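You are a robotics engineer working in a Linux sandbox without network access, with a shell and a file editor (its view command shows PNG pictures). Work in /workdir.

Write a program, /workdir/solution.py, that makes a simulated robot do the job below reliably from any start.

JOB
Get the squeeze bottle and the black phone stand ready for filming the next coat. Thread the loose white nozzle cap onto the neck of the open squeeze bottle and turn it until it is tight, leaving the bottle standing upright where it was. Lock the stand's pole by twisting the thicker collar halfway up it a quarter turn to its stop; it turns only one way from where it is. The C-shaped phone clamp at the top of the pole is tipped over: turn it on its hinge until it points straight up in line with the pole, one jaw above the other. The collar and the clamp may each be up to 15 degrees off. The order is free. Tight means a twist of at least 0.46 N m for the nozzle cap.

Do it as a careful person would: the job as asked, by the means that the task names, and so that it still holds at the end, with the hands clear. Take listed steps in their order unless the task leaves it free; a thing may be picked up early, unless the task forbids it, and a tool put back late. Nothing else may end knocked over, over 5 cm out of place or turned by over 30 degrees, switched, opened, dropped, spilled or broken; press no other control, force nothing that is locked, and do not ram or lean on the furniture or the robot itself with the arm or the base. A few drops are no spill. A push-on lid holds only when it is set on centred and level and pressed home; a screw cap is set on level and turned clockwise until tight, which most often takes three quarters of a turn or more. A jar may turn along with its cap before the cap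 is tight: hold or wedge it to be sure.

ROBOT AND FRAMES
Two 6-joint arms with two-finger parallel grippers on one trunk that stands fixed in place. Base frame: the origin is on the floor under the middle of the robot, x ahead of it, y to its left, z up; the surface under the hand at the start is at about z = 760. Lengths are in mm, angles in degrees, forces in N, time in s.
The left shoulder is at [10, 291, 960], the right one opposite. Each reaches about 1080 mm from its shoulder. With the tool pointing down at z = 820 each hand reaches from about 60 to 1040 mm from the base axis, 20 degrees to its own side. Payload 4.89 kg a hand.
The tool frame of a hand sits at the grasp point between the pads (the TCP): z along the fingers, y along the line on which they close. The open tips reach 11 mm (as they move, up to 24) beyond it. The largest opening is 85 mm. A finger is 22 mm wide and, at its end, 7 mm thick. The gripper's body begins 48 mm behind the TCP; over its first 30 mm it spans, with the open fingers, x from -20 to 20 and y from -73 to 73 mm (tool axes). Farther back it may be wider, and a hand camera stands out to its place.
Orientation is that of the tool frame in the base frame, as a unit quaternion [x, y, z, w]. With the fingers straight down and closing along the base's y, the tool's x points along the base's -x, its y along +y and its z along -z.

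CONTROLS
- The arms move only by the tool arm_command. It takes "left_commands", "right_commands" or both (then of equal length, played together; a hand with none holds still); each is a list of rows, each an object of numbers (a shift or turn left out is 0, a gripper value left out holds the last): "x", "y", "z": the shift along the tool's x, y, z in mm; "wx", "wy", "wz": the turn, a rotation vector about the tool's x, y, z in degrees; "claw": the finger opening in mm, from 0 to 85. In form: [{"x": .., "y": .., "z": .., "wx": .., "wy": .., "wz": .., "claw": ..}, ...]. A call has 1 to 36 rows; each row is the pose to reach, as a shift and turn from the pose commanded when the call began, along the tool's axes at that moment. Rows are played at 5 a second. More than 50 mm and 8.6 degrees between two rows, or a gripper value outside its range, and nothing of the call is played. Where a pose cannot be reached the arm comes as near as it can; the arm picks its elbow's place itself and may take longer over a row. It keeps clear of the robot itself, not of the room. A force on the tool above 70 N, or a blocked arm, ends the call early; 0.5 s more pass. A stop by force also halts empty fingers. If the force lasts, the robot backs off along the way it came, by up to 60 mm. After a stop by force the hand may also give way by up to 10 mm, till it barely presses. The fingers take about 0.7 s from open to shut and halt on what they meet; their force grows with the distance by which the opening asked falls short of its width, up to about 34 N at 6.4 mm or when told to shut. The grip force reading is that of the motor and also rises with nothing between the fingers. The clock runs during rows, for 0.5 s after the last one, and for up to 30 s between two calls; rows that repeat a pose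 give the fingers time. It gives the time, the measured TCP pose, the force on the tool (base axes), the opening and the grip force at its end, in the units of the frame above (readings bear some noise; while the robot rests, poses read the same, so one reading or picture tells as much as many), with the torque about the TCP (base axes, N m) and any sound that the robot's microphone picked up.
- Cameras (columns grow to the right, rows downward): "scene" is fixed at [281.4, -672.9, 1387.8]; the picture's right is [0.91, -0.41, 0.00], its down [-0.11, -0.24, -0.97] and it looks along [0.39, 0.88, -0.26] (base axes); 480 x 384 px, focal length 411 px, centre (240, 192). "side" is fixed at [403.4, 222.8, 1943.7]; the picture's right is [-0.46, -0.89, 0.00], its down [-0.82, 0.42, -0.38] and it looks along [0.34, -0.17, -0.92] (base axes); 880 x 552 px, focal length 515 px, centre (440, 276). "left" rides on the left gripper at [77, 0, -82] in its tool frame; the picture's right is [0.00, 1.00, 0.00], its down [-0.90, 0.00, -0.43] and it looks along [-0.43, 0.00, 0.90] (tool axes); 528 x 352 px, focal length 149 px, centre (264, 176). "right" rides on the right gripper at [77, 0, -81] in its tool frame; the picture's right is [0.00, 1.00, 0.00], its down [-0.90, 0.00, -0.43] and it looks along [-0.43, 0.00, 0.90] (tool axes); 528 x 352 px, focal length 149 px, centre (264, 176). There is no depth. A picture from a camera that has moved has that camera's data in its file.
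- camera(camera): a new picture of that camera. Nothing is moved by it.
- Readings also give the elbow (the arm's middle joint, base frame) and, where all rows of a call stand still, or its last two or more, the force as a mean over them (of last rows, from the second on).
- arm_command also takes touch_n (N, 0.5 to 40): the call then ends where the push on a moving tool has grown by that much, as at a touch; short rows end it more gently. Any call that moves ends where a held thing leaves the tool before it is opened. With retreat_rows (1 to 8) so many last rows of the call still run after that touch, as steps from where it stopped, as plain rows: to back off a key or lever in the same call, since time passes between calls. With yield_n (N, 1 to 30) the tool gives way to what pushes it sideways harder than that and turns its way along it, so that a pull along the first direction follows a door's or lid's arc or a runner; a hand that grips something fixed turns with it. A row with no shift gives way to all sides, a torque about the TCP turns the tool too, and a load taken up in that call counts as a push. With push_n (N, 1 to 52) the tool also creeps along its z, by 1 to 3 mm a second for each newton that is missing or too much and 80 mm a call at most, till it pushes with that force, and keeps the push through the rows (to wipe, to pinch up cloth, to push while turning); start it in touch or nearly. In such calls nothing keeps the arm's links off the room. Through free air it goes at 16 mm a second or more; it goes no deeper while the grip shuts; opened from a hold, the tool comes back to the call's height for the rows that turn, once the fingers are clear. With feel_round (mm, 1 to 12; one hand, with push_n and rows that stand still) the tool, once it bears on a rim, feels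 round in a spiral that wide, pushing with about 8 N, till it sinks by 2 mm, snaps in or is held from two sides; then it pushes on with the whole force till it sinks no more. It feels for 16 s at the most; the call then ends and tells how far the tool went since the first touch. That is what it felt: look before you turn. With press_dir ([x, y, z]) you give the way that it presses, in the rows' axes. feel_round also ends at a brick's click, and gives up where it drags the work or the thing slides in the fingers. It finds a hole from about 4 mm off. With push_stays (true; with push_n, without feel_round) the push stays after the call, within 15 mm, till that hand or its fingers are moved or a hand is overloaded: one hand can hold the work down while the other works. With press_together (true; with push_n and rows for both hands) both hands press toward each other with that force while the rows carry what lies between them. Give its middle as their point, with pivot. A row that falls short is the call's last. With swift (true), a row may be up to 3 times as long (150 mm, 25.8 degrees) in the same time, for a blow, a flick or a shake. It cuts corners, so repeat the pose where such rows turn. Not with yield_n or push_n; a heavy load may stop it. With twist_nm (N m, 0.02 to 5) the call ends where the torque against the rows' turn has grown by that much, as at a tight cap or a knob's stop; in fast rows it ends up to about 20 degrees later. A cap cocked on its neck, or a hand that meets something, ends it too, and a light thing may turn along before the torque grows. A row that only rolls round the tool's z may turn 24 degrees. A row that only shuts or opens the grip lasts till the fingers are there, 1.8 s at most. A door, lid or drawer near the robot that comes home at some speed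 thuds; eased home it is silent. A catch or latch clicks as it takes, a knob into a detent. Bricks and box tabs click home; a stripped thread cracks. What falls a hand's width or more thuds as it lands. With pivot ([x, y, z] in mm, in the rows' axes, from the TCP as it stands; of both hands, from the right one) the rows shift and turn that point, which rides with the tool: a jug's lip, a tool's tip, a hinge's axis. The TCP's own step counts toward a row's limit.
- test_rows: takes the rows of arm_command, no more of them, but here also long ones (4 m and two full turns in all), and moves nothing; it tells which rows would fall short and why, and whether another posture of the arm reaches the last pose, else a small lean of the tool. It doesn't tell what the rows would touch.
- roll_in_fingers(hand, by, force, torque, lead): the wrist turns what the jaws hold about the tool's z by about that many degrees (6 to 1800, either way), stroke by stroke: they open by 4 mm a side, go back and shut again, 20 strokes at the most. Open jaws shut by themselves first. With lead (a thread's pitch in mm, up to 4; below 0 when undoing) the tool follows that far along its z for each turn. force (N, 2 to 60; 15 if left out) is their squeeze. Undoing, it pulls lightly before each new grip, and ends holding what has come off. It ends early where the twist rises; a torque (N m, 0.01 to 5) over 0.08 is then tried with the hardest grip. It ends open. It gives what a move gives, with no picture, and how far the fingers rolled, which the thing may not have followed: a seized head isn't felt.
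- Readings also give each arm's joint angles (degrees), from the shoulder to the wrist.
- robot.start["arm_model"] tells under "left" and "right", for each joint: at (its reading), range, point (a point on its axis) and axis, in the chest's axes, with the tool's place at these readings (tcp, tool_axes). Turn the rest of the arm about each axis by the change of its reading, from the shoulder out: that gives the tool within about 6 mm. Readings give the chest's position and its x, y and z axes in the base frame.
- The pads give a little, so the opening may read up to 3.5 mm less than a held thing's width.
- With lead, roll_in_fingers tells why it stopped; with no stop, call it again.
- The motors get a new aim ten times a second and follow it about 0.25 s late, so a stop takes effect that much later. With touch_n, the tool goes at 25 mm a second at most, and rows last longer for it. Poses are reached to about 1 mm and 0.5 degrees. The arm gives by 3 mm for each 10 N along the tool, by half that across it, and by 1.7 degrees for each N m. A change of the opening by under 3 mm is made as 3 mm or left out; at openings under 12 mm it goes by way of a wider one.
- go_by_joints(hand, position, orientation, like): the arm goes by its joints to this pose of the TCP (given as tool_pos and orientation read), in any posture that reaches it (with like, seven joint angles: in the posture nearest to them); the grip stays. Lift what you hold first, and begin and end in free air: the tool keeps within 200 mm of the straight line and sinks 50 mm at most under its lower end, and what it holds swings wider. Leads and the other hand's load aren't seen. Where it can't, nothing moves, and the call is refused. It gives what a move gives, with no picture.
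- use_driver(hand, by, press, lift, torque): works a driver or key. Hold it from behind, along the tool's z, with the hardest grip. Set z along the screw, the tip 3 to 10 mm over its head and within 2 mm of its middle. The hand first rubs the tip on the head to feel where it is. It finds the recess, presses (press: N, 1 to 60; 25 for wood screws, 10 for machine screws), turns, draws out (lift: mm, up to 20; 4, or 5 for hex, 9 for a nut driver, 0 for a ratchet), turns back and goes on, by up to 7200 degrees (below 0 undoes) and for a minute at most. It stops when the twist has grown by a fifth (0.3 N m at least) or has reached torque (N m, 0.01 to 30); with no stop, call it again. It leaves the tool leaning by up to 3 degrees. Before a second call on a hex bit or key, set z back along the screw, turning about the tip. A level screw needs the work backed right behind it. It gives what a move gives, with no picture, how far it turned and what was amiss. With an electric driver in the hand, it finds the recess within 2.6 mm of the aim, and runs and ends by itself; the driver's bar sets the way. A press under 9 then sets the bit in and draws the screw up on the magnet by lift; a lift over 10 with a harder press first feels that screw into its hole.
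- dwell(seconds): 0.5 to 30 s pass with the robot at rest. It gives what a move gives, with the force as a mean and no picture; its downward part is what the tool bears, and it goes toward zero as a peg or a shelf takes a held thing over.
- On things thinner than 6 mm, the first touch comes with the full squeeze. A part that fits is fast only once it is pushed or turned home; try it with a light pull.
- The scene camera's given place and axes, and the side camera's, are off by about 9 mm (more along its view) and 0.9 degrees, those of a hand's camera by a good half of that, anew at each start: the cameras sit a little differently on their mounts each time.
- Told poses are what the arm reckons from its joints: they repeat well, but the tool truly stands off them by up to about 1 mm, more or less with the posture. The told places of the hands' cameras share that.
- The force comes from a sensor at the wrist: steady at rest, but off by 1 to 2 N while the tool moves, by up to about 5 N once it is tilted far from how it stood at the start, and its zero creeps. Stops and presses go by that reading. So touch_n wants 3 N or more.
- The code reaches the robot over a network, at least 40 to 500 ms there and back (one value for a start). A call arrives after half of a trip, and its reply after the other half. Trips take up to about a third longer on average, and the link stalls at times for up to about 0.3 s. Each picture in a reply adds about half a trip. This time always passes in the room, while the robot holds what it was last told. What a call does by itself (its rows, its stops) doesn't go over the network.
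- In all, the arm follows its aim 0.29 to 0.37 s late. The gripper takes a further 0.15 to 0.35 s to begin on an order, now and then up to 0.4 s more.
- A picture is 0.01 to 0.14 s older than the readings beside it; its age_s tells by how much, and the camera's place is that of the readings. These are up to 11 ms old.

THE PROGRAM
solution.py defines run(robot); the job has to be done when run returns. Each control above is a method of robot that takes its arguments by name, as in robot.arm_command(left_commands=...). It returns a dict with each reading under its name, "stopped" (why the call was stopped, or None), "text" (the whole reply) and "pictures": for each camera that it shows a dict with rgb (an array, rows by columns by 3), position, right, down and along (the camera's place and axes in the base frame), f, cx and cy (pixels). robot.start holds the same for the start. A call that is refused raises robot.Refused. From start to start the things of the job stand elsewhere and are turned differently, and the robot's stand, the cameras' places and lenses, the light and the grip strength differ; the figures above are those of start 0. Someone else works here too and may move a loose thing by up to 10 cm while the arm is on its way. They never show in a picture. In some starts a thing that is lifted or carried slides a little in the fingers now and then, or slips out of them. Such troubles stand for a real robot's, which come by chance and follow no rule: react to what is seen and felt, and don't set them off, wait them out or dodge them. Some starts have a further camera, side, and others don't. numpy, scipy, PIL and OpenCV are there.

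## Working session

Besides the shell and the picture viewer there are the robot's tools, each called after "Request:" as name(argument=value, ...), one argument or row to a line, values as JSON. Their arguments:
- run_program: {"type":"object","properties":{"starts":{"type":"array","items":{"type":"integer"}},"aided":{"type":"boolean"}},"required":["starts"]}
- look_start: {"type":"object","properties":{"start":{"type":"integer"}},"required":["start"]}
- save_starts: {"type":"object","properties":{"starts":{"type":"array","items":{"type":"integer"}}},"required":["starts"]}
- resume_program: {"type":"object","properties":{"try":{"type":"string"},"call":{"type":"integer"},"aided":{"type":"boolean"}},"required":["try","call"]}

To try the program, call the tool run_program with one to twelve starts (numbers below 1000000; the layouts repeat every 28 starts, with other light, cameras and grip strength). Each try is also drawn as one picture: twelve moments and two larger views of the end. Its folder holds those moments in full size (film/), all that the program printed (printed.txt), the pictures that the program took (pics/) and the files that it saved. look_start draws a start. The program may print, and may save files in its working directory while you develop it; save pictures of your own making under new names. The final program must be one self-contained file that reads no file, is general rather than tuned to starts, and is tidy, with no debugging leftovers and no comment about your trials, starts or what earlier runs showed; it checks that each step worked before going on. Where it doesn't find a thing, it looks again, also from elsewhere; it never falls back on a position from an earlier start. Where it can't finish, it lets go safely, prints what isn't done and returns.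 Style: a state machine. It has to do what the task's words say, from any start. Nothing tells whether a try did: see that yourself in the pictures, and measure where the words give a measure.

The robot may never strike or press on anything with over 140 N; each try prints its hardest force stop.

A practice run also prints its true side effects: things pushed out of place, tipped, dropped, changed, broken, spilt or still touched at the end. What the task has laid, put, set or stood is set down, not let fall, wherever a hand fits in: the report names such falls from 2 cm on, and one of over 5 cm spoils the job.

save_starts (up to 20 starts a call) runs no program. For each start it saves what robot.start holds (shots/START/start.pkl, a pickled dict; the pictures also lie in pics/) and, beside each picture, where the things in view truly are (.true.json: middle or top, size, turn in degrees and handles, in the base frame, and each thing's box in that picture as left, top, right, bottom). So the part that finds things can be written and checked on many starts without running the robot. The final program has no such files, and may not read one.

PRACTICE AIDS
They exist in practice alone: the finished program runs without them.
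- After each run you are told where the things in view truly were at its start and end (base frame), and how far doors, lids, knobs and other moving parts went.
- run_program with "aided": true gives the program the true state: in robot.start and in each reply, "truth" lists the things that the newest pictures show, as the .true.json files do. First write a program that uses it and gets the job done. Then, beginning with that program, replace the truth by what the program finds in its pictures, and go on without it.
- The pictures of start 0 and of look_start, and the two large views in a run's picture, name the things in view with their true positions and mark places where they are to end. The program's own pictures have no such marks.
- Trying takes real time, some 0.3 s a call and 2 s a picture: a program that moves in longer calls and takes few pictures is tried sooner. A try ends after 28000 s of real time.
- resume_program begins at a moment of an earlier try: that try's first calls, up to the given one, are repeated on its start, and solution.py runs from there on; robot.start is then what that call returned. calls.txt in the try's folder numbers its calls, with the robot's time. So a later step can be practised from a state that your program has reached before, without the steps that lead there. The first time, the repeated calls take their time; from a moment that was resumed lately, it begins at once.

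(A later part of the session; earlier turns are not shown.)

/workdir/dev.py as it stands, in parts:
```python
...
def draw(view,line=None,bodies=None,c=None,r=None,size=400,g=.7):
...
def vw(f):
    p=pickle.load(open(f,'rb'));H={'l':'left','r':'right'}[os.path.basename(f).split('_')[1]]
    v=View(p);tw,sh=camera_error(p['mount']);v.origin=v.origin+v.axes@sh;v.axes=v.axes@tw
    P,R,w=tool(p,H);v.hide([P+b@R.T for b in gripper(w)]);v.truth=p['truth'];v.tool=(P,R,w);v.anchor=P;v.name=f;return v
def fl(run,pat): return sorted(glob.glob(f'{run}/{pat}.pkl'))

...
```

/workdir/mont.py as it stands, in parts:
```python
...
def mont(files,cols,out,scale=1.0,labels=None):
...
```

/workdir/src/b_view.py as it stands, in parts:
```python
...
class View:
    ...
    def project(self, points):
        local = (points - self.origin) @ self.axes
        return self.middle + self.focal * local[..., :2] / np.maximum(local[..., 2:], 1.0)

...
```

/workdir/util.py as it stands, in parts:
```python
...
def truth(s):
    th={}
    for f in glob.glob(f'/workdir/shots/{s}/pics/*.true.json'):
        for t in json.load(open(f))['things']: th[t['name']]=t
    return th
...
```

```bash
cd /workdir && cat src/e_job.py
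```

```text
# ---------------------------------------------------------------------------------------------
# The state machine
# ---------------------------------------------------------------------------------------------

WORK_CENTRE, WORK_REACH = (670, 80), (390, 440)
NUDGE = 130.0  # How far round its last place a thing is sought first, in case someone has moved it.


class State(Enum):
    FIND_BOTTLE = auto()
    FIND_CAP = auto()
    VIEW_CAP = auto()
    FETCH_CAP = auto()
    PICK_CAP = auto()
    CARRY_CAP = auto()
    HOLD_BOTTLE = auto()
    SEAT_CAP = auto()
    START_THREAD = auto()
    REGRIP_CAP = auto()
    SCREW_CAP = auto()
    TIGHTEN_CAP = auto()
    PUT_CAP_BACK = auto()
    RELEASE_BOTTLE = auto()
    FACE_STAND = auto()
    FIND_STAND = auto()
    VIEW_STAND = auto()
    HOLD_COLLAR = auto()
    HOLD_CLAMP = auto()
    RAISE_CLAMP = auto()
    LOCK_COLLAR = auto()
    RELEASE_STAND = auto()
    DONE = auto()


class Part:
    """One part of the job.  Each state is the method of that name, which gives the next state."""
    FIRST = State.DONE
    MOST_VISITS = 12

    def __init__(self, robot, left, right):
        self.robot, self.left, self.right = robot, left, right
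        self.visits = Counter()
        self.state = self.FIRST

    def run(self):
        try:
            while self.state is not State.DONE:
                self.visits[self.state] += 1
                if self.visits[self.state] > self.MOST_VISITS:
                    raise Stuck("too many attempts")
                self.state = getattr(self, self.state.name.lower())()
        except (Stuck, self.robot.Refused) as trouble:
            print(f"Not done: {self.left_to_do()} ({self.state.name}: {trouble}).")
            self.let_go()

    def look_for(self, name, find, hand, lookouts, together=1):
        """Look from one place after another till the thing is found; a new search begins elsewhere."""
        first = (self.visits[self.state] - 1) % len(lookouts)
        views = []
        for place, axes in lookouts[first:] + lookouts[:first]:
            hand.move(place, axes)
            views.insert(0, hand.look())
            if len(views) >= together:
                found = find(views[:together], WORK_CENTRE, WORK_REACH)
                if found is not None:
                    return found
        raise Stuck(f"the {name} was not found")


class Capping(Part):
    """The left hand screws the cap on from above while the right hand holds the bottle."""
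    FIRST = State.FIND_BOTTLE
    CAP_AREA = (510, 70), (230, 400)
    CAP_LOOKOUTS = [(470, 290), (630, 240), (630, 0), (470, -130), (470, 80)]
    BOTTLE_LOOKOUTS = [((x, y, z), level(yaw, 10)) for x, y, z, yaw in
                       ((530, -70, 1020, 50), (430, 110, 980, 15), (470, 0, 960, 35), (450, 200, 1020, 0))]
    CARRY_Z = 990.0
    GRIP_DEPTH = 24.5  # From the grasp point down to the cap's foot.
    BOTTLE_YAW, BOTTLE_GRIP_Z = 30.0, 850.0
    STROKE_START, STROKE_END = 90.0, -90.0  # The camera swings round on the robot's side.
    TIGHT, TIGHT_ENOUGH = 0.7, 0.52

    def __init__(self, *shared):
        super().__init__(*shared)
        self.cap = self.cap_home = self.bottle = None
        self.survey, self.ruled_out = [], []
        self.on_neck = False
        self.turned = self.free_twist = 0.0
        self.missed_picks = self.missed_seats = 0

    def left_to_do(self):
        return "the nozzle cap is not known to be tight on the upright bottle"

    def let_go(self):
        if self.left.holds(CAP_WIDTH) and not self.on_neck:
            self.put_cap_back()
        self.left.open(56)
        self.left.rise(self.CARRY_Z + 30)
        self.clear_right()

    def clear_right(self):
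        if self.right.place[2] < self.BOTTLE_GRIP_Z + 50:
            self.right.open(85)
            self.right.move(self.before_bottle(100, self.BOTTLE_GRIP_Z), step=20)
        self.right.rise(980)
        self.right.move((450, -360, 1120), level(15))

    def before_bottle(self, distance, z):
        return at(self.bottle, z) - distance * heading(self.BOTTLE_YAW)

    def cap_foot(self):
        place, axes = self.left.pose()
        return place + self.GRIP_DEPTH * axes[:, 2]

    def carry(self, foot, **options):
        """Take the cap's foot to a point; False if the cap is no longer in the fingers."""
        self.left.braced = False
        self.left.move(foot + self.GRIP_DEPTH * UP, overhand(self.STROKE_START), **options)
        return self.left.holds(CAP_WIDTH)

    def lift_cap(self):
        self.left.braced = False
        self.left.rise(self.CARRY_Z)
        if angle_between(self.left.axes[:, 2], -UP) > 5:
            self.left.move(self.left.place, overhand(self.left.yaw()))
        self.left.face(self.STROKE_START)
        return self.left.holds(CAP_WIDTH)

    def set_cap_down(self):
        """Lower the cap till it bears on the table, and only then let go."""
        if not (self.left.holds(CAP_WIDTH) and self.left.try_move(at(self.left.place, TABLE_Z + 45), step=20)):
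            return State.FIND_CAP
        self.left.try_move(at(self.left.place, TABLE_Z + 12), step=3, touch_n=4)
        self.left.open(75)
        self.left.rise(self.CARRY_Z)
        self.cap = Cap(self.cap_home)
        return State.VIEW_CAP

    def spares_bottle(self, axes):
        """Whether the hand, with its camera, keeps off the bottle when it takes the cap with these axes."""
        camera = box((55, 80, 100), (-25, 0, 25), (-60, -105))
        points = self.cap.middle + (np.vstack(gripper(62) + [camera]) - 12 * UP) @ axes.T
        return np.linalg.norm((points - self.bottle)[:, :2], axis=1).min() > BOTTLE_WIDTH / 2 + 10

    def take_cap(self, choices, depth):
        """Come down on the cap's skirt, with another choice of tool axes after each miss; True if it is held."""
        choices = [axes for axes in choices if self.spares_bottle(axes) and self.left.can_face(hand_yaw(axes))]
        self.missed_picks += 1
        if not choices:
            return False
        axes = choices[(self.missed_picks - 1) % len(choices)]
        ready = self.cap.middle - depth * axes[:, 2] + 60 * UP
        self.left.face(hand_yaw(axes))
        self.left.move(at(ready, self.left.place[2]), axes, claw=62)
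        if self.left.try_move(ready, step=6, touch_n=5):
            seen = find_cap(self.left.look(), self.cap.middle)
            if seen and seen.fallen == self.cap.fallen and norm(seen.middle - self.cap.middle) < 10:
                self.left.try_move(seen.middle - depth * axes[:, 2], step=6, touch_n=5)
                if self.left.place[2] < ready[2] - 52:
                    if self.left.grip(CAP_WIDTH):
                        self.missed_picks, self.ruled_out = 0, []
                        return True
                    self.left.open(62)
        self.left.rise(self.CARRY_Z)
        return False

    def point_down(self, yaw):
        self.left.rise(self.CARRY_Z)
        self.left.move(self.left.place, overhand(self.left.yaw()), claw=85)
        self.left.face(yaw)

    def find_bottle(self):
        self.left.move((420, 460, 1050))
        self.right.rise(960)
        self.bottle = self.look_for("bottle", find_bottle, self.right, self.BOTTLE_LOOKOUTS, together=2)
        self.clear_right()
        return State.CARRY_CAP if self.left.holds(CAP_WIDTH) else State.FIND_CAP

    def find_cap(self):
        """Look over the table.  Once the cap has been lost, it is what is new since the first look."""
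        self.on_neck = False
        self.point_down(0)
        self.clear_right()
        views = []
        for place in self.CAP_LOOKOUTS:
            self.left.move(at(place, 1000), overhand(0))
            views.append(self.left.look())
        for view, earlier in zip(views, self.survey):
            view.compare(earlier)
        spot = white_spot if self.cap_home is None else new_spot
        places = [place for place in search(views, CAP_PAIRS, spot, *self.CAP_AREA, count=3)[:-1]
                  if all(norm((place - other)[:2]) > 25 for other in self.ruled_out)]
        if not places:
            raise Stuck("the nozzle cap was not found")
        if self.cap_home is None:
            self.survey = views
        self.cap = Cap(places[0])
        return State.VIEW_CAP

    def view_cap(self):
        """With the camera straight above, the tether stands clear of the cap whichever way it points."""
        near = self.cap.middle
        for yaw in (90, 30):
            self.point_down(yaw)
            self.left.move(at(near, 965) + 65 * heading(yaw), overhand(yaw))
            self.cap = find_cap(self.left.look(), near)
            if self.cap:
                break
        else:
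            self.ruled_out.append(near)
            return State.FIND_CAP
        if self.cap_home is None:
            self.cap_home = self.cap.middle
            for view in self.survey:
                view.hide(self.cap.bodies())
        return State.FETCH_CAP if self.cap.fallen or self.missed_picks > 1 else State.PICK_CAP

    def fetch_cap(self):
        """Take a fallen or hemmed-in cap aslant, and set it on its rim where it first stood."""
        axis, homeward = self.cap.axes[:, 2], yaw_of(self.cap_home - self.cap.middle)
        choices = []
        for lean in (self.cap.yaw, homeward, homeward + 50, homeward - 50, yaw_of(self.cap.middle - self.bottle)):
            fingers = overhand(lean + 180, 68)[:, 2]
            camera_side = frame(fingers, axis)[:, 0]
            choices.append(frame(fingers, camera_side * math.copysign(1, camera_side @ heading(lean))))
        if not self.take_cap(choices, 7.5 if self.cap.fallen else 19):
            return State.VIEW_CAP
        held = axis @ self.left.axes
        pitch = max(range(60, 154), key=lambda each: overhand(0, each)[2] @ held)
        if not (self.lift_cap() and self.carry(at(self.cap_home, self.CARRY_Z - self.GRIP_DEPTH))):
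            return State.FIND_CAP
        self.left.move(at(self.cap_home, TABLE_Z + 80), overhand(self.STROKE_START, pitch))
        return self.set_cap_down()

    def pick_cap(self):
        """Grip the upright cap from above, with the tether between the fingers."""
        yaws = [self.cap.yaw + offset for offset in (14, 194)]
        yaws.sort(key=lambda yaw: abs(wrap(yaw - self.STROKE_START)))
        taken = self.take_cap([overhand(yaw) for yaw in yaws], self.GRIP_DEPTH - 7)
        return State.CARRY_CAP if taken else State.VIEW_CAP

    def carry_cap(self):
        if self.lift_cap() and self.carry(at(self.bottle, self.CARRY_Z - self.GRIP_DEPTH)):
            return State.HOLD_BOTTLE
        return State.FIND_CAP

    def hold_bottle(self):
        for distance, z in ((150, 960), (150, self.BOTTLE_GRIP_Z), (85, self.BOTTLE_GRIP_Z)):
            self.right.move(self.before_bottle(distance, z), level(self.BOTTLE_YAW))
            found = self.see_bottle()
            if found is None or norm(found - self.bottle) > 12:
                self.right.move(self.before_bottle(150, z))
                return State.FIND_BOTTLE
            self.bottle = found
        if not (self.right.try_move(at(self.bottle, self.BOTTLE_GRIP_Z), step=6, touch_n=6)
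                and self.right.grip(BOTTLE_WIDTH)):
            self.clear_right()
            return State.FIND_BOTTLE
        place, axes = self.right.pose()
        seen = find_seam(self.right.look(), place)
        ahead = 0.0 if seen is None else (seen - place) @ heading(self.BOTTLE_YAW)
        self.bottle = at(place + ahead * axes[:, 2], TABLE_Z)
        return State.SEAT_CAP

    def see_bottle(self):
        views = [self.right.look(), self.left.look()]
        place, axes = self.right.pose()
        views[1].hide([place + body @ axes.T for body in gripper(self.right.opening())])
        if self.left.holds(CAP_WIDTH):
            views[1].hide([self.cap_foot() + CAP_BODIES[0]])
        return find_bottle(views, self.bottle, NUDGE, least=0.42)

    def seat_cap(self):
        """Lower the cap onto the neck; where it bears on the rim, feel round till it drops in."""
        aim = self.bottle + (0, -5, 5)[self.missed_seats % 3] * heading(self.BOTTLE_YAW)
        if not (self.carry(at(aim, NECK_Z + 15), step=15) and self.carry(at(aim, NECK_Z + 7), step=5)):
            return State.REGRIP_CAP
        self.free_twist = self.left.read("wrist_torque")[2]
        touched = not self.left.try_move(self.left.place - 25 * UP, step=2, touch_n=4)
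        first_z = self.cap_foot()[2]
        if touched and first_z > NECK_Z - 6 and self.left.holds(CAP_WIDTH):
            self.left.play([(self.left.place, self.left.axes)] * 3, push_n=6, feel_round=6)
        if not self.left.holds(CAP_WIDTH):
            return State.REGRIP_CAP
        if touched and self.cap_foot()[2] <= max(NECK_Z - 6, first_z - 5):
            return State.START_THREAD
        self.missed_seats += 1
        self.left.rise(NECK_Z + 15 + self.GRIP_DEPTH)
        return State.SEAT_CAP if self.missed_seats % 3 else State.PUT_CAP_BACK

    def stroke(self):
        """Turn the cap clockwise under a light push, as far as the wrist goes; True if it ran freely."""
        self.left.braced = True
        turned, stopped = self.left.swing(self.cap_foot(), -UP, self.left.yaw() - self.STROKE_END, 8,
                                          push_n=5, twist_nm=0.2)
        self.turned += turned
        return not stopped

    def start_thread(self):
        """Make the first half turn, and try with a light pull whether the thread has caught."""
        self.on_neck, self.turned = True, 0.0
        if self.stroke():
            if self.resists_pull():
                return State.REGRIP_CAP
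        self.left.swing(self.cap_foot(), UP, self.STROKE_START + 15 - self.left.yaw(), 8)
        if not self.left.holds(CAP_WIDTH):
            return State.REGRIP_CAP
        if self.resists_pull():
            return State.SCREW_CAP
        self.on_neck = False
        return State.PUT_CAP_BACK

    def resists_pull(self):
        place = self.left.place
        self.left.try_move(place + 9 * UP, step=1.5, touch_n=5)
        held_back = self.left.pose()[0][2] < place[2] + 4
        if held_back:
            self.left.try_move(place + UP)
        return held_back

    def regrip_cap(self):
        """Go back to the start of the stroke above the tether, so that it lies between the fingers again."""
        foot = self.cap_foot() if self.on_neck else at(self.bottle, NECK_Z - 8)
        self.left.open(56)
        self.left.rise(self.CARRY_Z)
        self.left.face(self.STROKE_START + wrap(self.left.yaw() - self.STROKE_START + 70, 180) - 70)
        self.left.move(at(foot, self.CARRY_Z - 5), overhand(self.left.yaw()))
        self.left.try_move(foot + self.GRIP_DEPTH * UP, step=6, touch_n=6)
        self.on_neck = self.left.grip(CAP_WIDTH)
        return State.SCREW_CAP if self.on_neck else State.FIND_CAP

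    def screw_cap(self):
        if self.left.yaw() < self.STROKE_END + 15 or self.stroke() or not self.left.holds(CAP_WIDTH):
            return State.REGRIP_CAP
        return State.TIGHTEN_CAP

    def tighten_cap(self):
        most = 0.0
        for _ in range(12):
            self.turned += self.left.swing(self.cap_foot(), -UP, 4, 2, rest=2)[0]
            most = max(most, self.left.read("wrist_torque")[2] - self.free_twist)
            if most >= self.TIGHT:
                break
        if most < self.TIGHT_ENOUGH:
            return State.SCREW_CAP
        print(f"The cap is tight: {most:.2f} N m after {self.turned:.0f} degrees.")
        return State.RELEASE_BOTTLE

    def put_cap_back(self):
        """A cap that will not go on is set down, to be taken up squarely again."""
        self.left.braced = False
        self.left.rise(self.CARRY_Z)
        self.clear_right()
        if self.lift_cap() and self.carry(at(self.cap_home, self.CARRY_Z - self.GRIP_DEPTH)):
            return self.set_cap_down()
        return State.FIND_CAP

    def release_bottle(self):
        self.left.open(56)
        self.left.rise(self.CARRY_Z + 30)
        self.right.open(85)
        self.right.move(self.before_bottle(130, self.BOTTLE_GRIP_Z), step=20)
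        found = self.see_bottle()
        if found is None or norm(found - self.bottle) > 20:
            raise Stuck("the bottle was not seen standing in its place")
        self.clear_right()
        return State.DONE


class Rigging(Part):
    """The right hand holds and twists the collar; the left hand holds and raises the clamp."""
    FIRST = State.FACE_STAND
    LOOKOUTS = [((x, y, 1130), level(yaw)) for x, y, yaw in ((560, -130, 30), (500, 40, 10), (620, -220, 45))]
    CLAMP_YAW, COLLAR_PITCH = -50.0, 15.0
    STROKE = (12.0, 47.0)  # The right hand's headings at the collar; beyond them its arm nears the lamp.
    STOP_TWIST = 0.28
    UPRIGHT = 7.0

    def __init__(self, *shared):
        super().__init__(*shared)
        self.stand = None
        self.raised = self.locked = False
        self.sense, self.turned = -1, 0.0
        self.free_twists = []

    def left_to_do(self):
        steps = (("the collar is not known to be locked", self.locked),
                 ("the clamp is not known to be upright", self.raised))
        return " and ".join(text for text, done in steps if not done)

    def let_go(self):
        near = [hand for hand in (self.right, self.left)
                if self.stand and norm((hand.place - self.stand.collar)[:2]) < 70]
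        for hand in near:
            hand.open(62)
        if self.right in near:
            self.right.move(self.right.place, level(self.STROKE[0], self.COLLAR_PITCH))
        for hand in near:
            hand.back_off(90)

    def collar_pose(self, yaw, distance=0.0):
        axes = level(yaw, self.COLLAR_PITCH)
        return self.stand.collar + 12 * UP - distance * axes[:, 2], axes

    def clamp_pose(self, distance):
        """The pads take the edges of the clamp's plate, coming in aslant past its jaws."""
        _, across, along = self.stand.clamp_axes.T
        side = math.copysign(1, self.stand.tip)
        slant = side * wrap(yaw_of(side * self.stand.axes[:, 0]) - self.CLAMP_YAW)
        slant = math.radians(math.copysign(np.clip(abs(slant), 50, 130), slant))
        axes = frame(along * math.cos(slant) - across * math.sin(slant), along)
        return self.stand.hinge + 30 * along + 11 * across - distance * axes[:, 2], axes

    def collar_twist(self):
        """The twist against the turn.  The sensor's zero changes with the hand's heading."""
        free = np.interp(yaw_of(self.right.axes[:, 2]), self.STROKE, self.free_twists)
        return -self.sense * (self.right.read("wrist_torque")[2] - free)

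    def face_stand(self):
        self.left.move((450, 380, 1200), overhand(0), claw=85)
        self.left.flip_wrist((560, 280, 1180), -45)
        return State.FIND_STAND

    def find_stand(self):
        self.stand = self.look_for("stand", find_pole, self.right, self.LOOKOUTS)
        return State.VIEW_STAND

    def view_stand(self):
        back = 25 * ((self.visits[State.FIND_STAND] - 1) % 3)
        self.right.move(self.stand.collar - (200 + back) * heading(42) + 150 * UP, level(42), claw=85)
        self.left.move(self.stand.collar - (220 + back) * heading(-45) + 170 * UP, level(-45), claw=85)
        views = [self.right.look(), self.left.look()]
        pole = find_pole(views, self.stand.collar, NUDGE)
        stand = pole and find_clamp(views, pole)
        if stand is None:
            return State.FIND_STAND
        expected, self.stand = self.stand, stand
        if norm(stand.collar - expected.collar) > 40:
            return State.VIEW_STAND
        self.raised = abs(stand.tip) < self.UPRIGHT
        if self.raised and self.locked:
            print(f"The collar is at its stop after {abs(self.turned):.0f} degrees,",
                  f"and the clamp is {abs(stand.tip):.0f} degrees off the pole.")
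            return State.DONE
        return State.HOLD_COLLAR

    def hold_collar(self):
        for distance in (150, 75):
            self.right.move(*self.collar_pose(self.STROKE[0], distance))
            pole = find_pole([self.right.look()], self.stand.collar, NUDGE)
            if pole is None or norm(pole.collar - self.stand.collar) > 12:
                self.right.back_off(170 - distance)
                self.stand = pole or self.stand
                return State.VIEW_STAND
        self.free_twists = []
        for yaw in self.STROKE:
            if not self.right.try_move(*self.collar_pose(yaw), step=6, touch_n=8):
                return State.RELEASE_STAND
            self.right.open(60)
            self.free_twists.append(self.right.read("wrist_torque")[2])
        return State.HOLD_CLAMP if self.right.grip(COLLAR_WIDTH) else State.RELEASE_STAND

    def hold_clamp(self):
        self.left.move(*self.clamp_pose(90))
        if self.left.try_move(*self.clamp_pose(3), claw=62, step=6, touch_n=6) and self.left.grip(CLAMP_WIDTH):
            return State.LOCK_COLLAR if self.raised else State.RAISE_CLAMP
        return State.RELEASE_STAND

    def raise_clamp(self):
        axis = -math.copysign(1, self.stand.tip) * self.stand.axes[:, 1]
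        self.left.swing(self.stand.hinge, axis, abs(self.stand.tip) + 1, 3, twist_nm=0.6)
        return State.RELEASE_STAND if self.locked or not self.left.holds(CLAMP_WIDTH) else State.LOCK_COLLAR

    def lock_collar(self):
        """One stroke, in short steps.  A stop that is met at once means that the collar turns the other way."""
        start = self.STROKE[self.sense < 0]
        if abs(yaw_of(self.right.axes[:, 2]) - start) > 2:
            self.right.open(60)
            self.right.move(*self.collar_pose(start))
            if not self.right.grip(COLLAR_WIDTH):
                return State.RELEASE_STAND
        for _ in range(5):
            step = self.sense * (self.STROKE[1] - self.STROKE[0]) / 5
            self.turned += self.right.swing(self.stand.collar, self.stand.axes[:, 2], step, 2.5, rest=2,
                                            twist_nm=0.45)[0]
            if self.collar_twist() > self.STOP_TWIST or self.right.readings["stopped"]:
                if abs(self.turned) > 82:
                    self.locked = True
                    return State.RELEASE_STAND
                if abs(self.turned) < 16:
                    self.sense, self.turned = -self.sense, 0.0
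                break
        return State.LOCK_COLLAR

    def release_stand(self):
        self.let_go()
        return State.VIEW_STAND


def run(robot):
    readings = dict(robot.start)
    left, right = Hand(robot, "left", readings), Hand(robot, "right", readings)
    try:
        left.calibrate((450, 260, 1100), (-20, -5, -35))
        right.calibrate((450, -200, 1100), (30, 15, 45))
        right.flip_wrist((450, -220, 1100), 30)
        for part in (Capping, Rigging):
            part(robot, left, right).run()
    except (Stuck, robot.Refused) as trouble:
        print(f"The rest of the job is not done: {trouble}.")
```

```bash
cd /workdir && cat dev.py zdev.py hdrop.py t9.py sm.py lg.sh
```

```text
import os
os.environ['OMP_NUM_THREADS']=os.environ['OPENBLAS_NUM_THREADS']='1'
import glob,sys,time
from multiprocessing import Pool
exec(''.join(open(f).read() for f in sorted(glob.glob('/workdir/src/*.py'))))
from util import pk,load,truth,bgr,mont,lastrun,pickle,json,os
np.set_printoptions(precision=2,suppress=True,linewidth=200)
def tool(p,h): s=p['state'];return np.array(s[h+'_tool_pos']),Rotation.from_quat(s[h+'_orientation']).as_matrix(),s[h+'_gripper_width']
def draw(view,line=None,bodies=None,c=None,r=None,size=400,g=.7):
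    if line is None: line=Outline(view,bodies)
    if c is None:
        lo,hi=(line.pixels.min(0),line.pixels.max(0)) if len(line.pixels) else (np.zeros(2),np.array([528,352]));c=(lo+hi)/2;r=r or max(hi-lo)/2+8
    s=size/(2*r);M=np.array([[s,0,size/2-s*c[0]],[0,s,size/2-s*c[1]]])
    a=255*(view.rgb[:,:,::-1]/255)**g; a[...,0]+=30*(1-view.clear)
    im=cv2.warpAffine(np.clip(a,0,255).astype(np.uint8),M,(size,size),flags=cv2.INTER_CUBIC)
    for q,w,o in zip(line.pixels,line.weight,line.offset):
        cv2.circle(im,tuple(np.round(M@[*q,1]).astype(int)),1,(0,255,0) if w>.3 and abs(o)<1.5 else (0,0,255),-1)
    return im
_m={}
def view9(s,n):
    r=f'runs/009_start{s}';H={'l':'left','r':'right'}[n[0]]
    if (s,H) not in _m:
        fs=[]
        for m in(['l_up1','l_stand2'] if H=='left' else['r_stand3','r_bot2']):
            p=pk(m,r);fs.append(fit_mount(View(p),*tool(p,H)))
        _m[s,H]=max(fs,key=Fit.support).values
    p=pk(n,r);v=View(p);tw,sh=camera_error(_m[s,H]);v.origin=v.origin+v.axes@sh;v.axes=v.axes@tw
    P,R,w=tool(p,H);v.hide([P+b@R.T for b in gripper(w)]);v.truth=p['truth'];v.tool=(P,R,w);v.anchor=P;return v
def vw(f):
    p=pickle.load(open(f,'rb'));H={'l':'left','r':'right'}[os.path.basename(f).split('_')[1]]
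    v=View(p);tw,sh=camera_error(p['mount']);v.origin=v.origin+v.axes@sh;v.axes=v.axes@tw
    P,R,w=tool(p,H);v.hide([P+b@R.T for b in gripper(w)]);v.truth=p['truth'];v.tool=(P,R,w);v.anchor=P;v.name=f;return v
def fl(run,pat): return sorted(glob.glob(f'{run}/{pat}.pkl'))

def runs(*ns): return [r for n in ns for r in sorted(glob.glob(f'runs/{n:03d}_*'),key=lambda s:int(s.split('start')[1]))]
def pmap(f,xs):
    cv2.setNumThreads(1)
    with Pool(os.cpu_count()) as p: return p.map(f,xs,1)


import pickle as _pk, builtins as _b, time as _t, traceback as _tb
np.set_printoptions(precision=1,suppress=True,linewidth=250)
def _log(*a):
    with open('log.txt','a') as f: f.write(' '.join(map(str,a)).replace(', ',',').replace('.0,',',').replace('.0]',']')+'\n')
def print(*a): _log('PRINT',*a); _b.print(*a)
class _Proxy:
    def __init__(s,r):
        s.r=r;s.start=r.start;s.Refused=r.Refused;s.last=r.start;s.n=0;s.calls=0;s.T={t['name']:t for t in r.start.get('truth') or []};s.state='CAL'
        _pk.dump(r.start,open('start.pkl','wb'))
    def camera(s,camera):
        r=s.r.camera(camera=camera);s.n+=1;s.calls+=1
        s.T.update({t['name']:t for t in r.get('truth') or []});T=s.T
        name=f'{s.n:02d}_{camera[0]}_{s.state}'
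        _pk.dump(dict(r['pictures'][camera],state={k:v for k,v in s.last.items() if k not in('pictures','truth')},truth=dict(T),mount=_H[camera].mount if camera in _H else None),open(name+'.pkl','wb'))
        _log('PIC',name,[(T[k]['centre'],T[k].get('yaw'),T[k].get('tilt')) for k in('nozzle cap','squeeze bottle') if k in T],[(T[k]['pivot'],T[k]['now']) for k in('stand twist clutch','phone holder') if k in T])
        return r
    def __getattr__(s,n):
        def f(**k):
            l=s.last=getattr(s.r,n)(**k);s.calls+=1
            h=k.get('hand') or ('left' if 'left_commands' in k else 'right');o='left' if h=='right' else 'right'
            extra=[x[:150] for x in l['text'].split('\n') if not x.startswith(('left','right','time','chest'))]
            _log('  ',s.calls,h[0],l['time'],l[h+'_tool_pos'],'F',l[h+'_force'],'T',l[h+'_wrist_torque'],'w',l[h+'_gripper_width'],l[h+'_grip_force'],'q',[round(a) for a in l[h+'_joint angles']],'| o',l[o+'_force'],l[o+'_wrist_torque'][2],l[o+'_gripper_width'],extra or '')
            return l
        return f
_H={}
def _wrapfind(n):
    g=globals()[n]
    def f(*a,**k):
        t=_t.process_time();r=g(*a,**k)
        _log('FIND',n,((r.middle,round(r.yaw),r.fallen) if isinstance(r,Cap) else getattr(r,'values',r)),round(r.support(),2) if isinstance(r,Fit) else '',_S[:],'%.1fs'%(_t.process_time()-t));_S.clear();return r
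    globals()[n]=f
_S=[];_bf=best_fit
def best_fit(fits,least):
    _S.extend(sorted({round(float(f.support()),2) for f in fits})[::-1][:6]);return _bf(fits,least)
for _n in [n for n in list(globals()) if n.startswith('find_') or n=='fit_mount']: _wrapfind(_n)
_fo=fit_outline
def fit_outline(*a,**k):
    f=_fo(*a,**k)
    if a[4] is white_edge: _S.append(round(float(f.support()),2));_S[:]=sorted(set(_S))[::-1][:4]
    return f
_run=run
def run(robot):
    p=_Proxy(robot);hi=Hand.__init__
    def init(s,r,side,*a): hi(s,r,side,*a);_H[side]=s
    Hand.__init__=init
    def wrapstate(c,n):
        g=getattr(c,n)
        def f(s): p.state=n;_log('STATE',n);return g(s)
        setattr(c,n,f)
    for c in Part.__subclasses__():
        for st in State:
            if hasattr(c,st.name.lower()): wrapstate(c,st.name.lower())
    if 'hook' in globals(): hook(p)
    try: _run(p)
    except Exception: _log(_tb.format_exc());raise


def hook(p):
    import random
    rnd=random.Random(int(p.start['pictures']['left']['rgb'].sum())+SEED);n=[0]
    cc=Capping.carry_cap
    def carry_cap(s):
        n[0]+=1
        if n[0]>DROPS: s.left.open(60);s.left.rise(990);print('all drops recovered');return State.DONE
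        t=rnd.random()
        s.left.braced=False
        if t<.5: s.left.rise(850+280*t)
        else: s.lift_cap();s.carry(at(s.left.place+(s.bottle-s.left.place)*(t-.5)*2,s.CARRY_Z-24.5))
        _log('STATE DROP',s.left.place);s.left.open(48);return State.FIND_CAP
    Capping.carry_cap=carry_cap;Rigging.FIRST=State.DONE;Part.MOST_VISITS=16
DROPS=3;SEED=0
from dev import *
import re
ims=[];lab=[]
for run in runs(int(sys.argv[1])):
    L=open(run+'/log.txt').read().split('\n');out=run[14:]+':';dr=False
    for i,l in enumerate(L):
        if 'STATE DROP' in l or 'left the tool' in l: out+='\n  '+(l[6:] if 'DROP' in l else 'SLIP');dr=True
        if l.startswith('PIC') and 'view_cap' in l and dr:
            dr=False;v=vw(run+'/'+l.split()[1]+'.pkl');t=v.truth['nozzle cap'];out+=' -> %s t%d '%(np.array(t['centre']).astype(int),t['tilt'])+re.sub(r'array|FIND find_cap|[() ]','',L[i+1])
            c=find_cap(v,v.tool[0]-65*heading(90))
            f=c and fit_outline([v],lambda x:[b+x for b in c.bodies()],(0,0,0),(.1,.1,.1),white_edge)
            ims.append(draw(v,f and f.outlines[0],bodies=Cap(t['centre']).bodies(),c=v.project(np.array(t['centre'])),r=40,size=250,g=1));lab.append(run[14:])
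    print(out)
mont(ims,6,'v/a.png',1,lab)
import sys,glob,re
for r in sorted(glob.glob(f'/workdir/runs/{int(sys.argv[1]):03d}_*'),key=lambda s:int(s.split('start')[1])):
    L=open(r+'/log.txt').read().split('\n')
    st=[l.split()[1] for l in L if l.startswith('STATE')]
    ab=[''.join(w[:2] if i==0 else w[:3].title() for i,w in enumerate(x.split('_'))) for x in st]
    print(r.split('/')[-1],' '.join(ab),'FEEL'*sum('since the first touch' in l for l in L))
    print('    ',' '.join(re.sub(r'The |is |degrees|at its stop |and the ','',l[6:]) for l in L if l.startswith('PRINT')),[l for l in L if 'Error' in l] or '')
# lg.sh run pattern nlines [occurrence]
grep -m${4:-1} -A$3 "$2" runs/$1/log.txt | tail -$(($3+1)) | sed -E 's/q \[[^]]*\] //; s/; the commanded pose[^]]*//; s/the force on the tool changed by as much as was asked/TOUCH/; s/ \[\(\[8[0-9]+,[-0-9]+,971.*//; s/ \((left|right) hand\)//; s/stopped in row/@/' | cut -c1-${W:-260}
```

```bash
cd /workdir && ls runs/015_start0/*.pkl | head -80 && grep -E "^(PIC|FIND|STATE)" runs/015_start0/log.txt | grep -A2 -E "PIC.*(view_cap|pick_cap|fetch_cap)" | cut -c1-170 | grep -v '^--' | tail -60; nproc
```

```text
runs/015_start0/01_l_CAL.pkl
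runs/015_start0/02_r_CAL.pkl
runs/015_start0/03_r_find_bottle.pkl
runs/015_start0/04_r_find_bottle.pkl
runs/015_start0/05_l_find_cap.pkl
runs/015_start0/06_l_find_cap.pkl
runs/015_start0/07_l_find_cap.pkl
runs/015_start0/08_l_find_cap.pkl
runs/015_start0/09_l_find_cap.pkl
runs/015_start0/10_l_view_cap.pkl
runs/015_start0/11_l_pick_cap.pkl
runs/015_start0/12_l_find_cap.pkl
runs/015_start0/13_l_find_cap.pkl
runs/015_start0/14_l_find_cap.pkl
runs/015_start0/15_l_find_cap.pkl
runs/015_start0/16_l_find_cap.pkl
runs/015_start0/17_l_view_cap.pkl
runs/015_start0/18_l_fetch_cap.pkl
runs/015_start0/19_l_view_cap.pkl
runs/015_start0/20_l_pick_cap.pkl
runs/015_start0/21_l_find_cap.pkl
runs/015_start0/22_l_find_cap.pkl
runs/015_start0/23_l_find_cap.pkl
runs/015_start0/24_l_find_cap.pkl
runs/015_start0/25_l_find_cap.pkl
runs/015_start0/26_l_view_cap.pkl
runs/015_start0/27_l_pick_cap.pkl
runs/015_start0/28_l_find_cap.pkl
runs/015_start0/29_l_find_cap.pkl
runs/015_start0/30_l_find_cap.pkl
runs/015_start0/31_l_find_cap.pkl
runs/015_start0/32_l_find_cap.pkl
runs/015_start0/33_l_view_cap.pkl
runs/015_start0/34_l_view_cap.pkl
runs/015_start0/35_l_view_cap.pkl
runs/015_start0/36_l_view_cap.pkl
runs/015_start0/37_l_view_cap.pkl
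runs/015_start0/38_l_view_cap.pkl
runs/015_start0/39_l_view_cap.pkl
runs/015_start0/40_l_view_cap.pkl
runs/015_start0/41_l_view_cap.pkl
runs/015_start0/42_l_view_cap.pkl
runs/015_start0/43_l_find_cap.pkl
runs/015_start0/44_l_find_cap.pkl
runs/015_start0/45_l_find_cap.pkl
runs/015_start0/46_l_find_cap.pkl
runs/015_start0/47_l_find_cap.pkl
runs/015_start0/48_l_view_cap.pkl
runs/015_start0/49_l_view_cap.pkl
runs/015_start0/50_l_view_cap.pkl
runs/015_start0/start.pkl
FIND find_cap (array([451.8, 51.3,767. ]),75,False)  [] 0.0s
PIC 11_l_pick_cap [([450,50,784],-90,0),([606,199,842],-114,0)] [([862,53,971],90.0),([859,53,1186],80.0)]
FIND find_tether 75.0  [1,0.14] 0.0s
FIND find_cap (array([451.6, 50.6,767. ]),75,False)  [] 0.1s
PIC 17_l_view_cap [([435,357,774],-140,118),([606,199,842],-114,0)] [([862,53,971],90.0),([859,53,1186],80.0)]
FIND find_cap (array([447.3,348.8,782. ]),138,True)  [0.98,0.72,0.69,0.63] 1.0s
STATE fetch_cap
PIC 18_l_fetch_cap [([435,357,774],-140,118),([606,199,842],-114,0)] [([862,53,971],90.0),([859,53,1186],80.0)]
FIND find_cap (array([444.9,346.9,782. ]),138,True)  [0.77,0.75,0.74,0.59] 1.4s
STATE view_cap
PIC 19_l_view_cap [([448,47,784],42,0),([606,199,842],-114,0)] [([862,53,971],90.0),([859,53,1186],80.0)]
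FIND find_tether 210.0  [1] 0.0s
FIND find_cap (array([449.6, 48.1,767. ]),210,False)  [] 0.0s
PIC 20_l_pick_cap [([448,47,784],42,0),([606,199,842],-114,0)] [([862,53,971],90.0),([859,53,1186],80.0)]
FIND find_tether 210.0  [0.89] 0.0s
FIND find_cap (array([448.9, 46. ,767. ]),210,False)  [] 0.0s
PIC 26_l_view_cap [([515,77,784],89,0),([606,199,842],-114,0)] [([862,53,971],90.0),([859,53,1186],80.0)]
FIND find_tether 255.0  [1,0.19] 0.0s
FIND find_cap (array([516.8, 78.1,767. ]),255,False)  [] 0.0s
PIC 27_l_pick_cap [([515,77,784],89,0),([606,199,842],-114,0)] [([862,53,971],90.0),([859,53,1186],80.0)]
FIND find_tether 312.0  [0.91,0.25] 0.0s
FIND find_cap (array([516.7, 77.1,767. ]),312,False)  [] 0.1s
PIC 33_l_view_cap [([679,187,775],148,118),([606,199,842],-114,0)] [([862,53,971],90.0),([859,53,1186],80.0)]
FIND find_tether 171.0  [0.64,0.61,0.51,0.5] 0.0s
FIND find_cap (array([665.9,213.3,767. ]),171,False)  [] 1.5s
PIC 34_l_view_cap [([679,187,775],148,118),([606,199,842],-114,0)] [([862,53,971],90.0),([859,53,1186],80.0)]
FIND find_tether 171.0  [0.68,0.53,0.51,0.47] 0.0s
FIND find_cap (array([664.3,211.3,767. ]),171,False)  [] 1.5s
PIC 35_l_view_cap [([679,187,775],148,118),([606,199,842],-114,0)] [([862,53,971],90.0),([859,53,1186],80.0)]
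FIND find_cap (array([664. ,213.1,782. ]),244,True)  [0.57,0.53,0.51,0.5] 1.7s
STATE fetch_cap
PIC 36_l_view_cap [([679,187,775],148,118),([606,199,842],-114,0)] [([862,53,971],90.0),([859,53,1186],80.0)]
FIND find_tether 174.0  [0.63,0.58,0.54,0.49] 0.0s
FIND find_cap (array([664.2,212.7,767. ]),174,False)  [] 1.6s
PIC 37_l_view_cap [([679,187,775],148,118),([606,199,842],-114,0)] [([862,53,971],90.0),([859,53,1186],80.0)]
FIND find_cap (array([663.8,212.9,782. ]),245,True)  [0.57,0.55,0.52,0.51] 1.4s
STATE fetch_cap
PIC 38_l_view_cap [([679,187,775],148,118),([606,199,842],-114,0)] [([862,53,971],90.0),([859,53,1186],80.0)]
FIND find_tether 180.0  [0.63,0.57,0.56,0.54] 0.0s
FIND find_cap (array([665.1,212. ,767. ]),180,False)  [] 1.5s
PIC 39_l_view_cap [([679,187,775],148,118),([606,199,842],-114,0)] [([862,53,971],90.0),([859,53,1186],80.0)]
FIND find_cap (array([664.6,214.1,782. ]),254,True)  [0.6,0.59,0.53,0.52] 1.6s
STATE fetch_cap
PIC 40_l_view_cap [([679,187,775],148,118),([606,199,842],-114,0)] [([862,53,971],90.0),([859,53,1186],80.0)]
FIND find_tether 321.0  [0.58,0.54,0.51,0.49] 0.0s
FIND find_cap (array([664.7,211.5,767. ]),321,False)  [] 1.6s
PIC 41_l_view_cap [([679,187,775],148,118),([606,199,842],-114,0)] [([862,53,971],90.0),([859,53,1186],80.0)]
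FIND find_cap None  [0.55,0.53,0.49,0.48] 1.6s
PIC 42_l_view_cap [([679,187,775],148,118),([606,199,842],-114,0)] [([862,53,971],90.0),([859,53,1186],80.0)]
FIND find_cap None  [0.55,0.51,0.48,0.47] 1.6s
STATE find_cap
PIC 48_l_view_cap [([679,187,775],148,118),([606,199,842],-114,0)] [([862,53,971],90.0),([859,53,1186],80.0)]
FIND find_cap (array([674.,177.,782.]),65,True)  [0.64,0.58,0.5,0.47] 1.5s
STATE fetch_cap
PIC 49_l_view_cap [([679,187,775],148,118),([606,199,842],-114,0)] [([862,53,971],90.0),([859,53,1186],80.0)]
FIND find_cap (array([678.6,175.7,782. ]),75,True)  [0.73,0.51,0.5,0.49] 1.7s
STATE fetch_cap
PIC 50_l_view_cap [([679,187,775],148,118),([606,199,842],-114,0)] [([862,53,971],90.0),([859,53,1186],80.0)]
FIND find_cap (array([673.7,177.2,782. ]),60,True)  [0.59,0.56,0.55,0.54] 1.5s
STATE fetch_cap
2
```

```bash
cd /workdir && cat > t10.py <<'E'
from dev import *
ims=[];lab=[]
for n in (29,33,42,49):
    f=fl('runs/015_start0',f'{n}_*')[0];v=vw(f);t=v.truth['nozzle cap']
    c=v.project(np.array(t['centre'],float))
    class L: pixels=np.zeros((0,2));weight=offset=[]
    ims.append(draw(v,L,c=c,r=70,size=500,g=1));lab.append(str(n))
mont(ims,2,'v/a.png',1,lab)
E
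python t10.py
```

```text
(no output)
```

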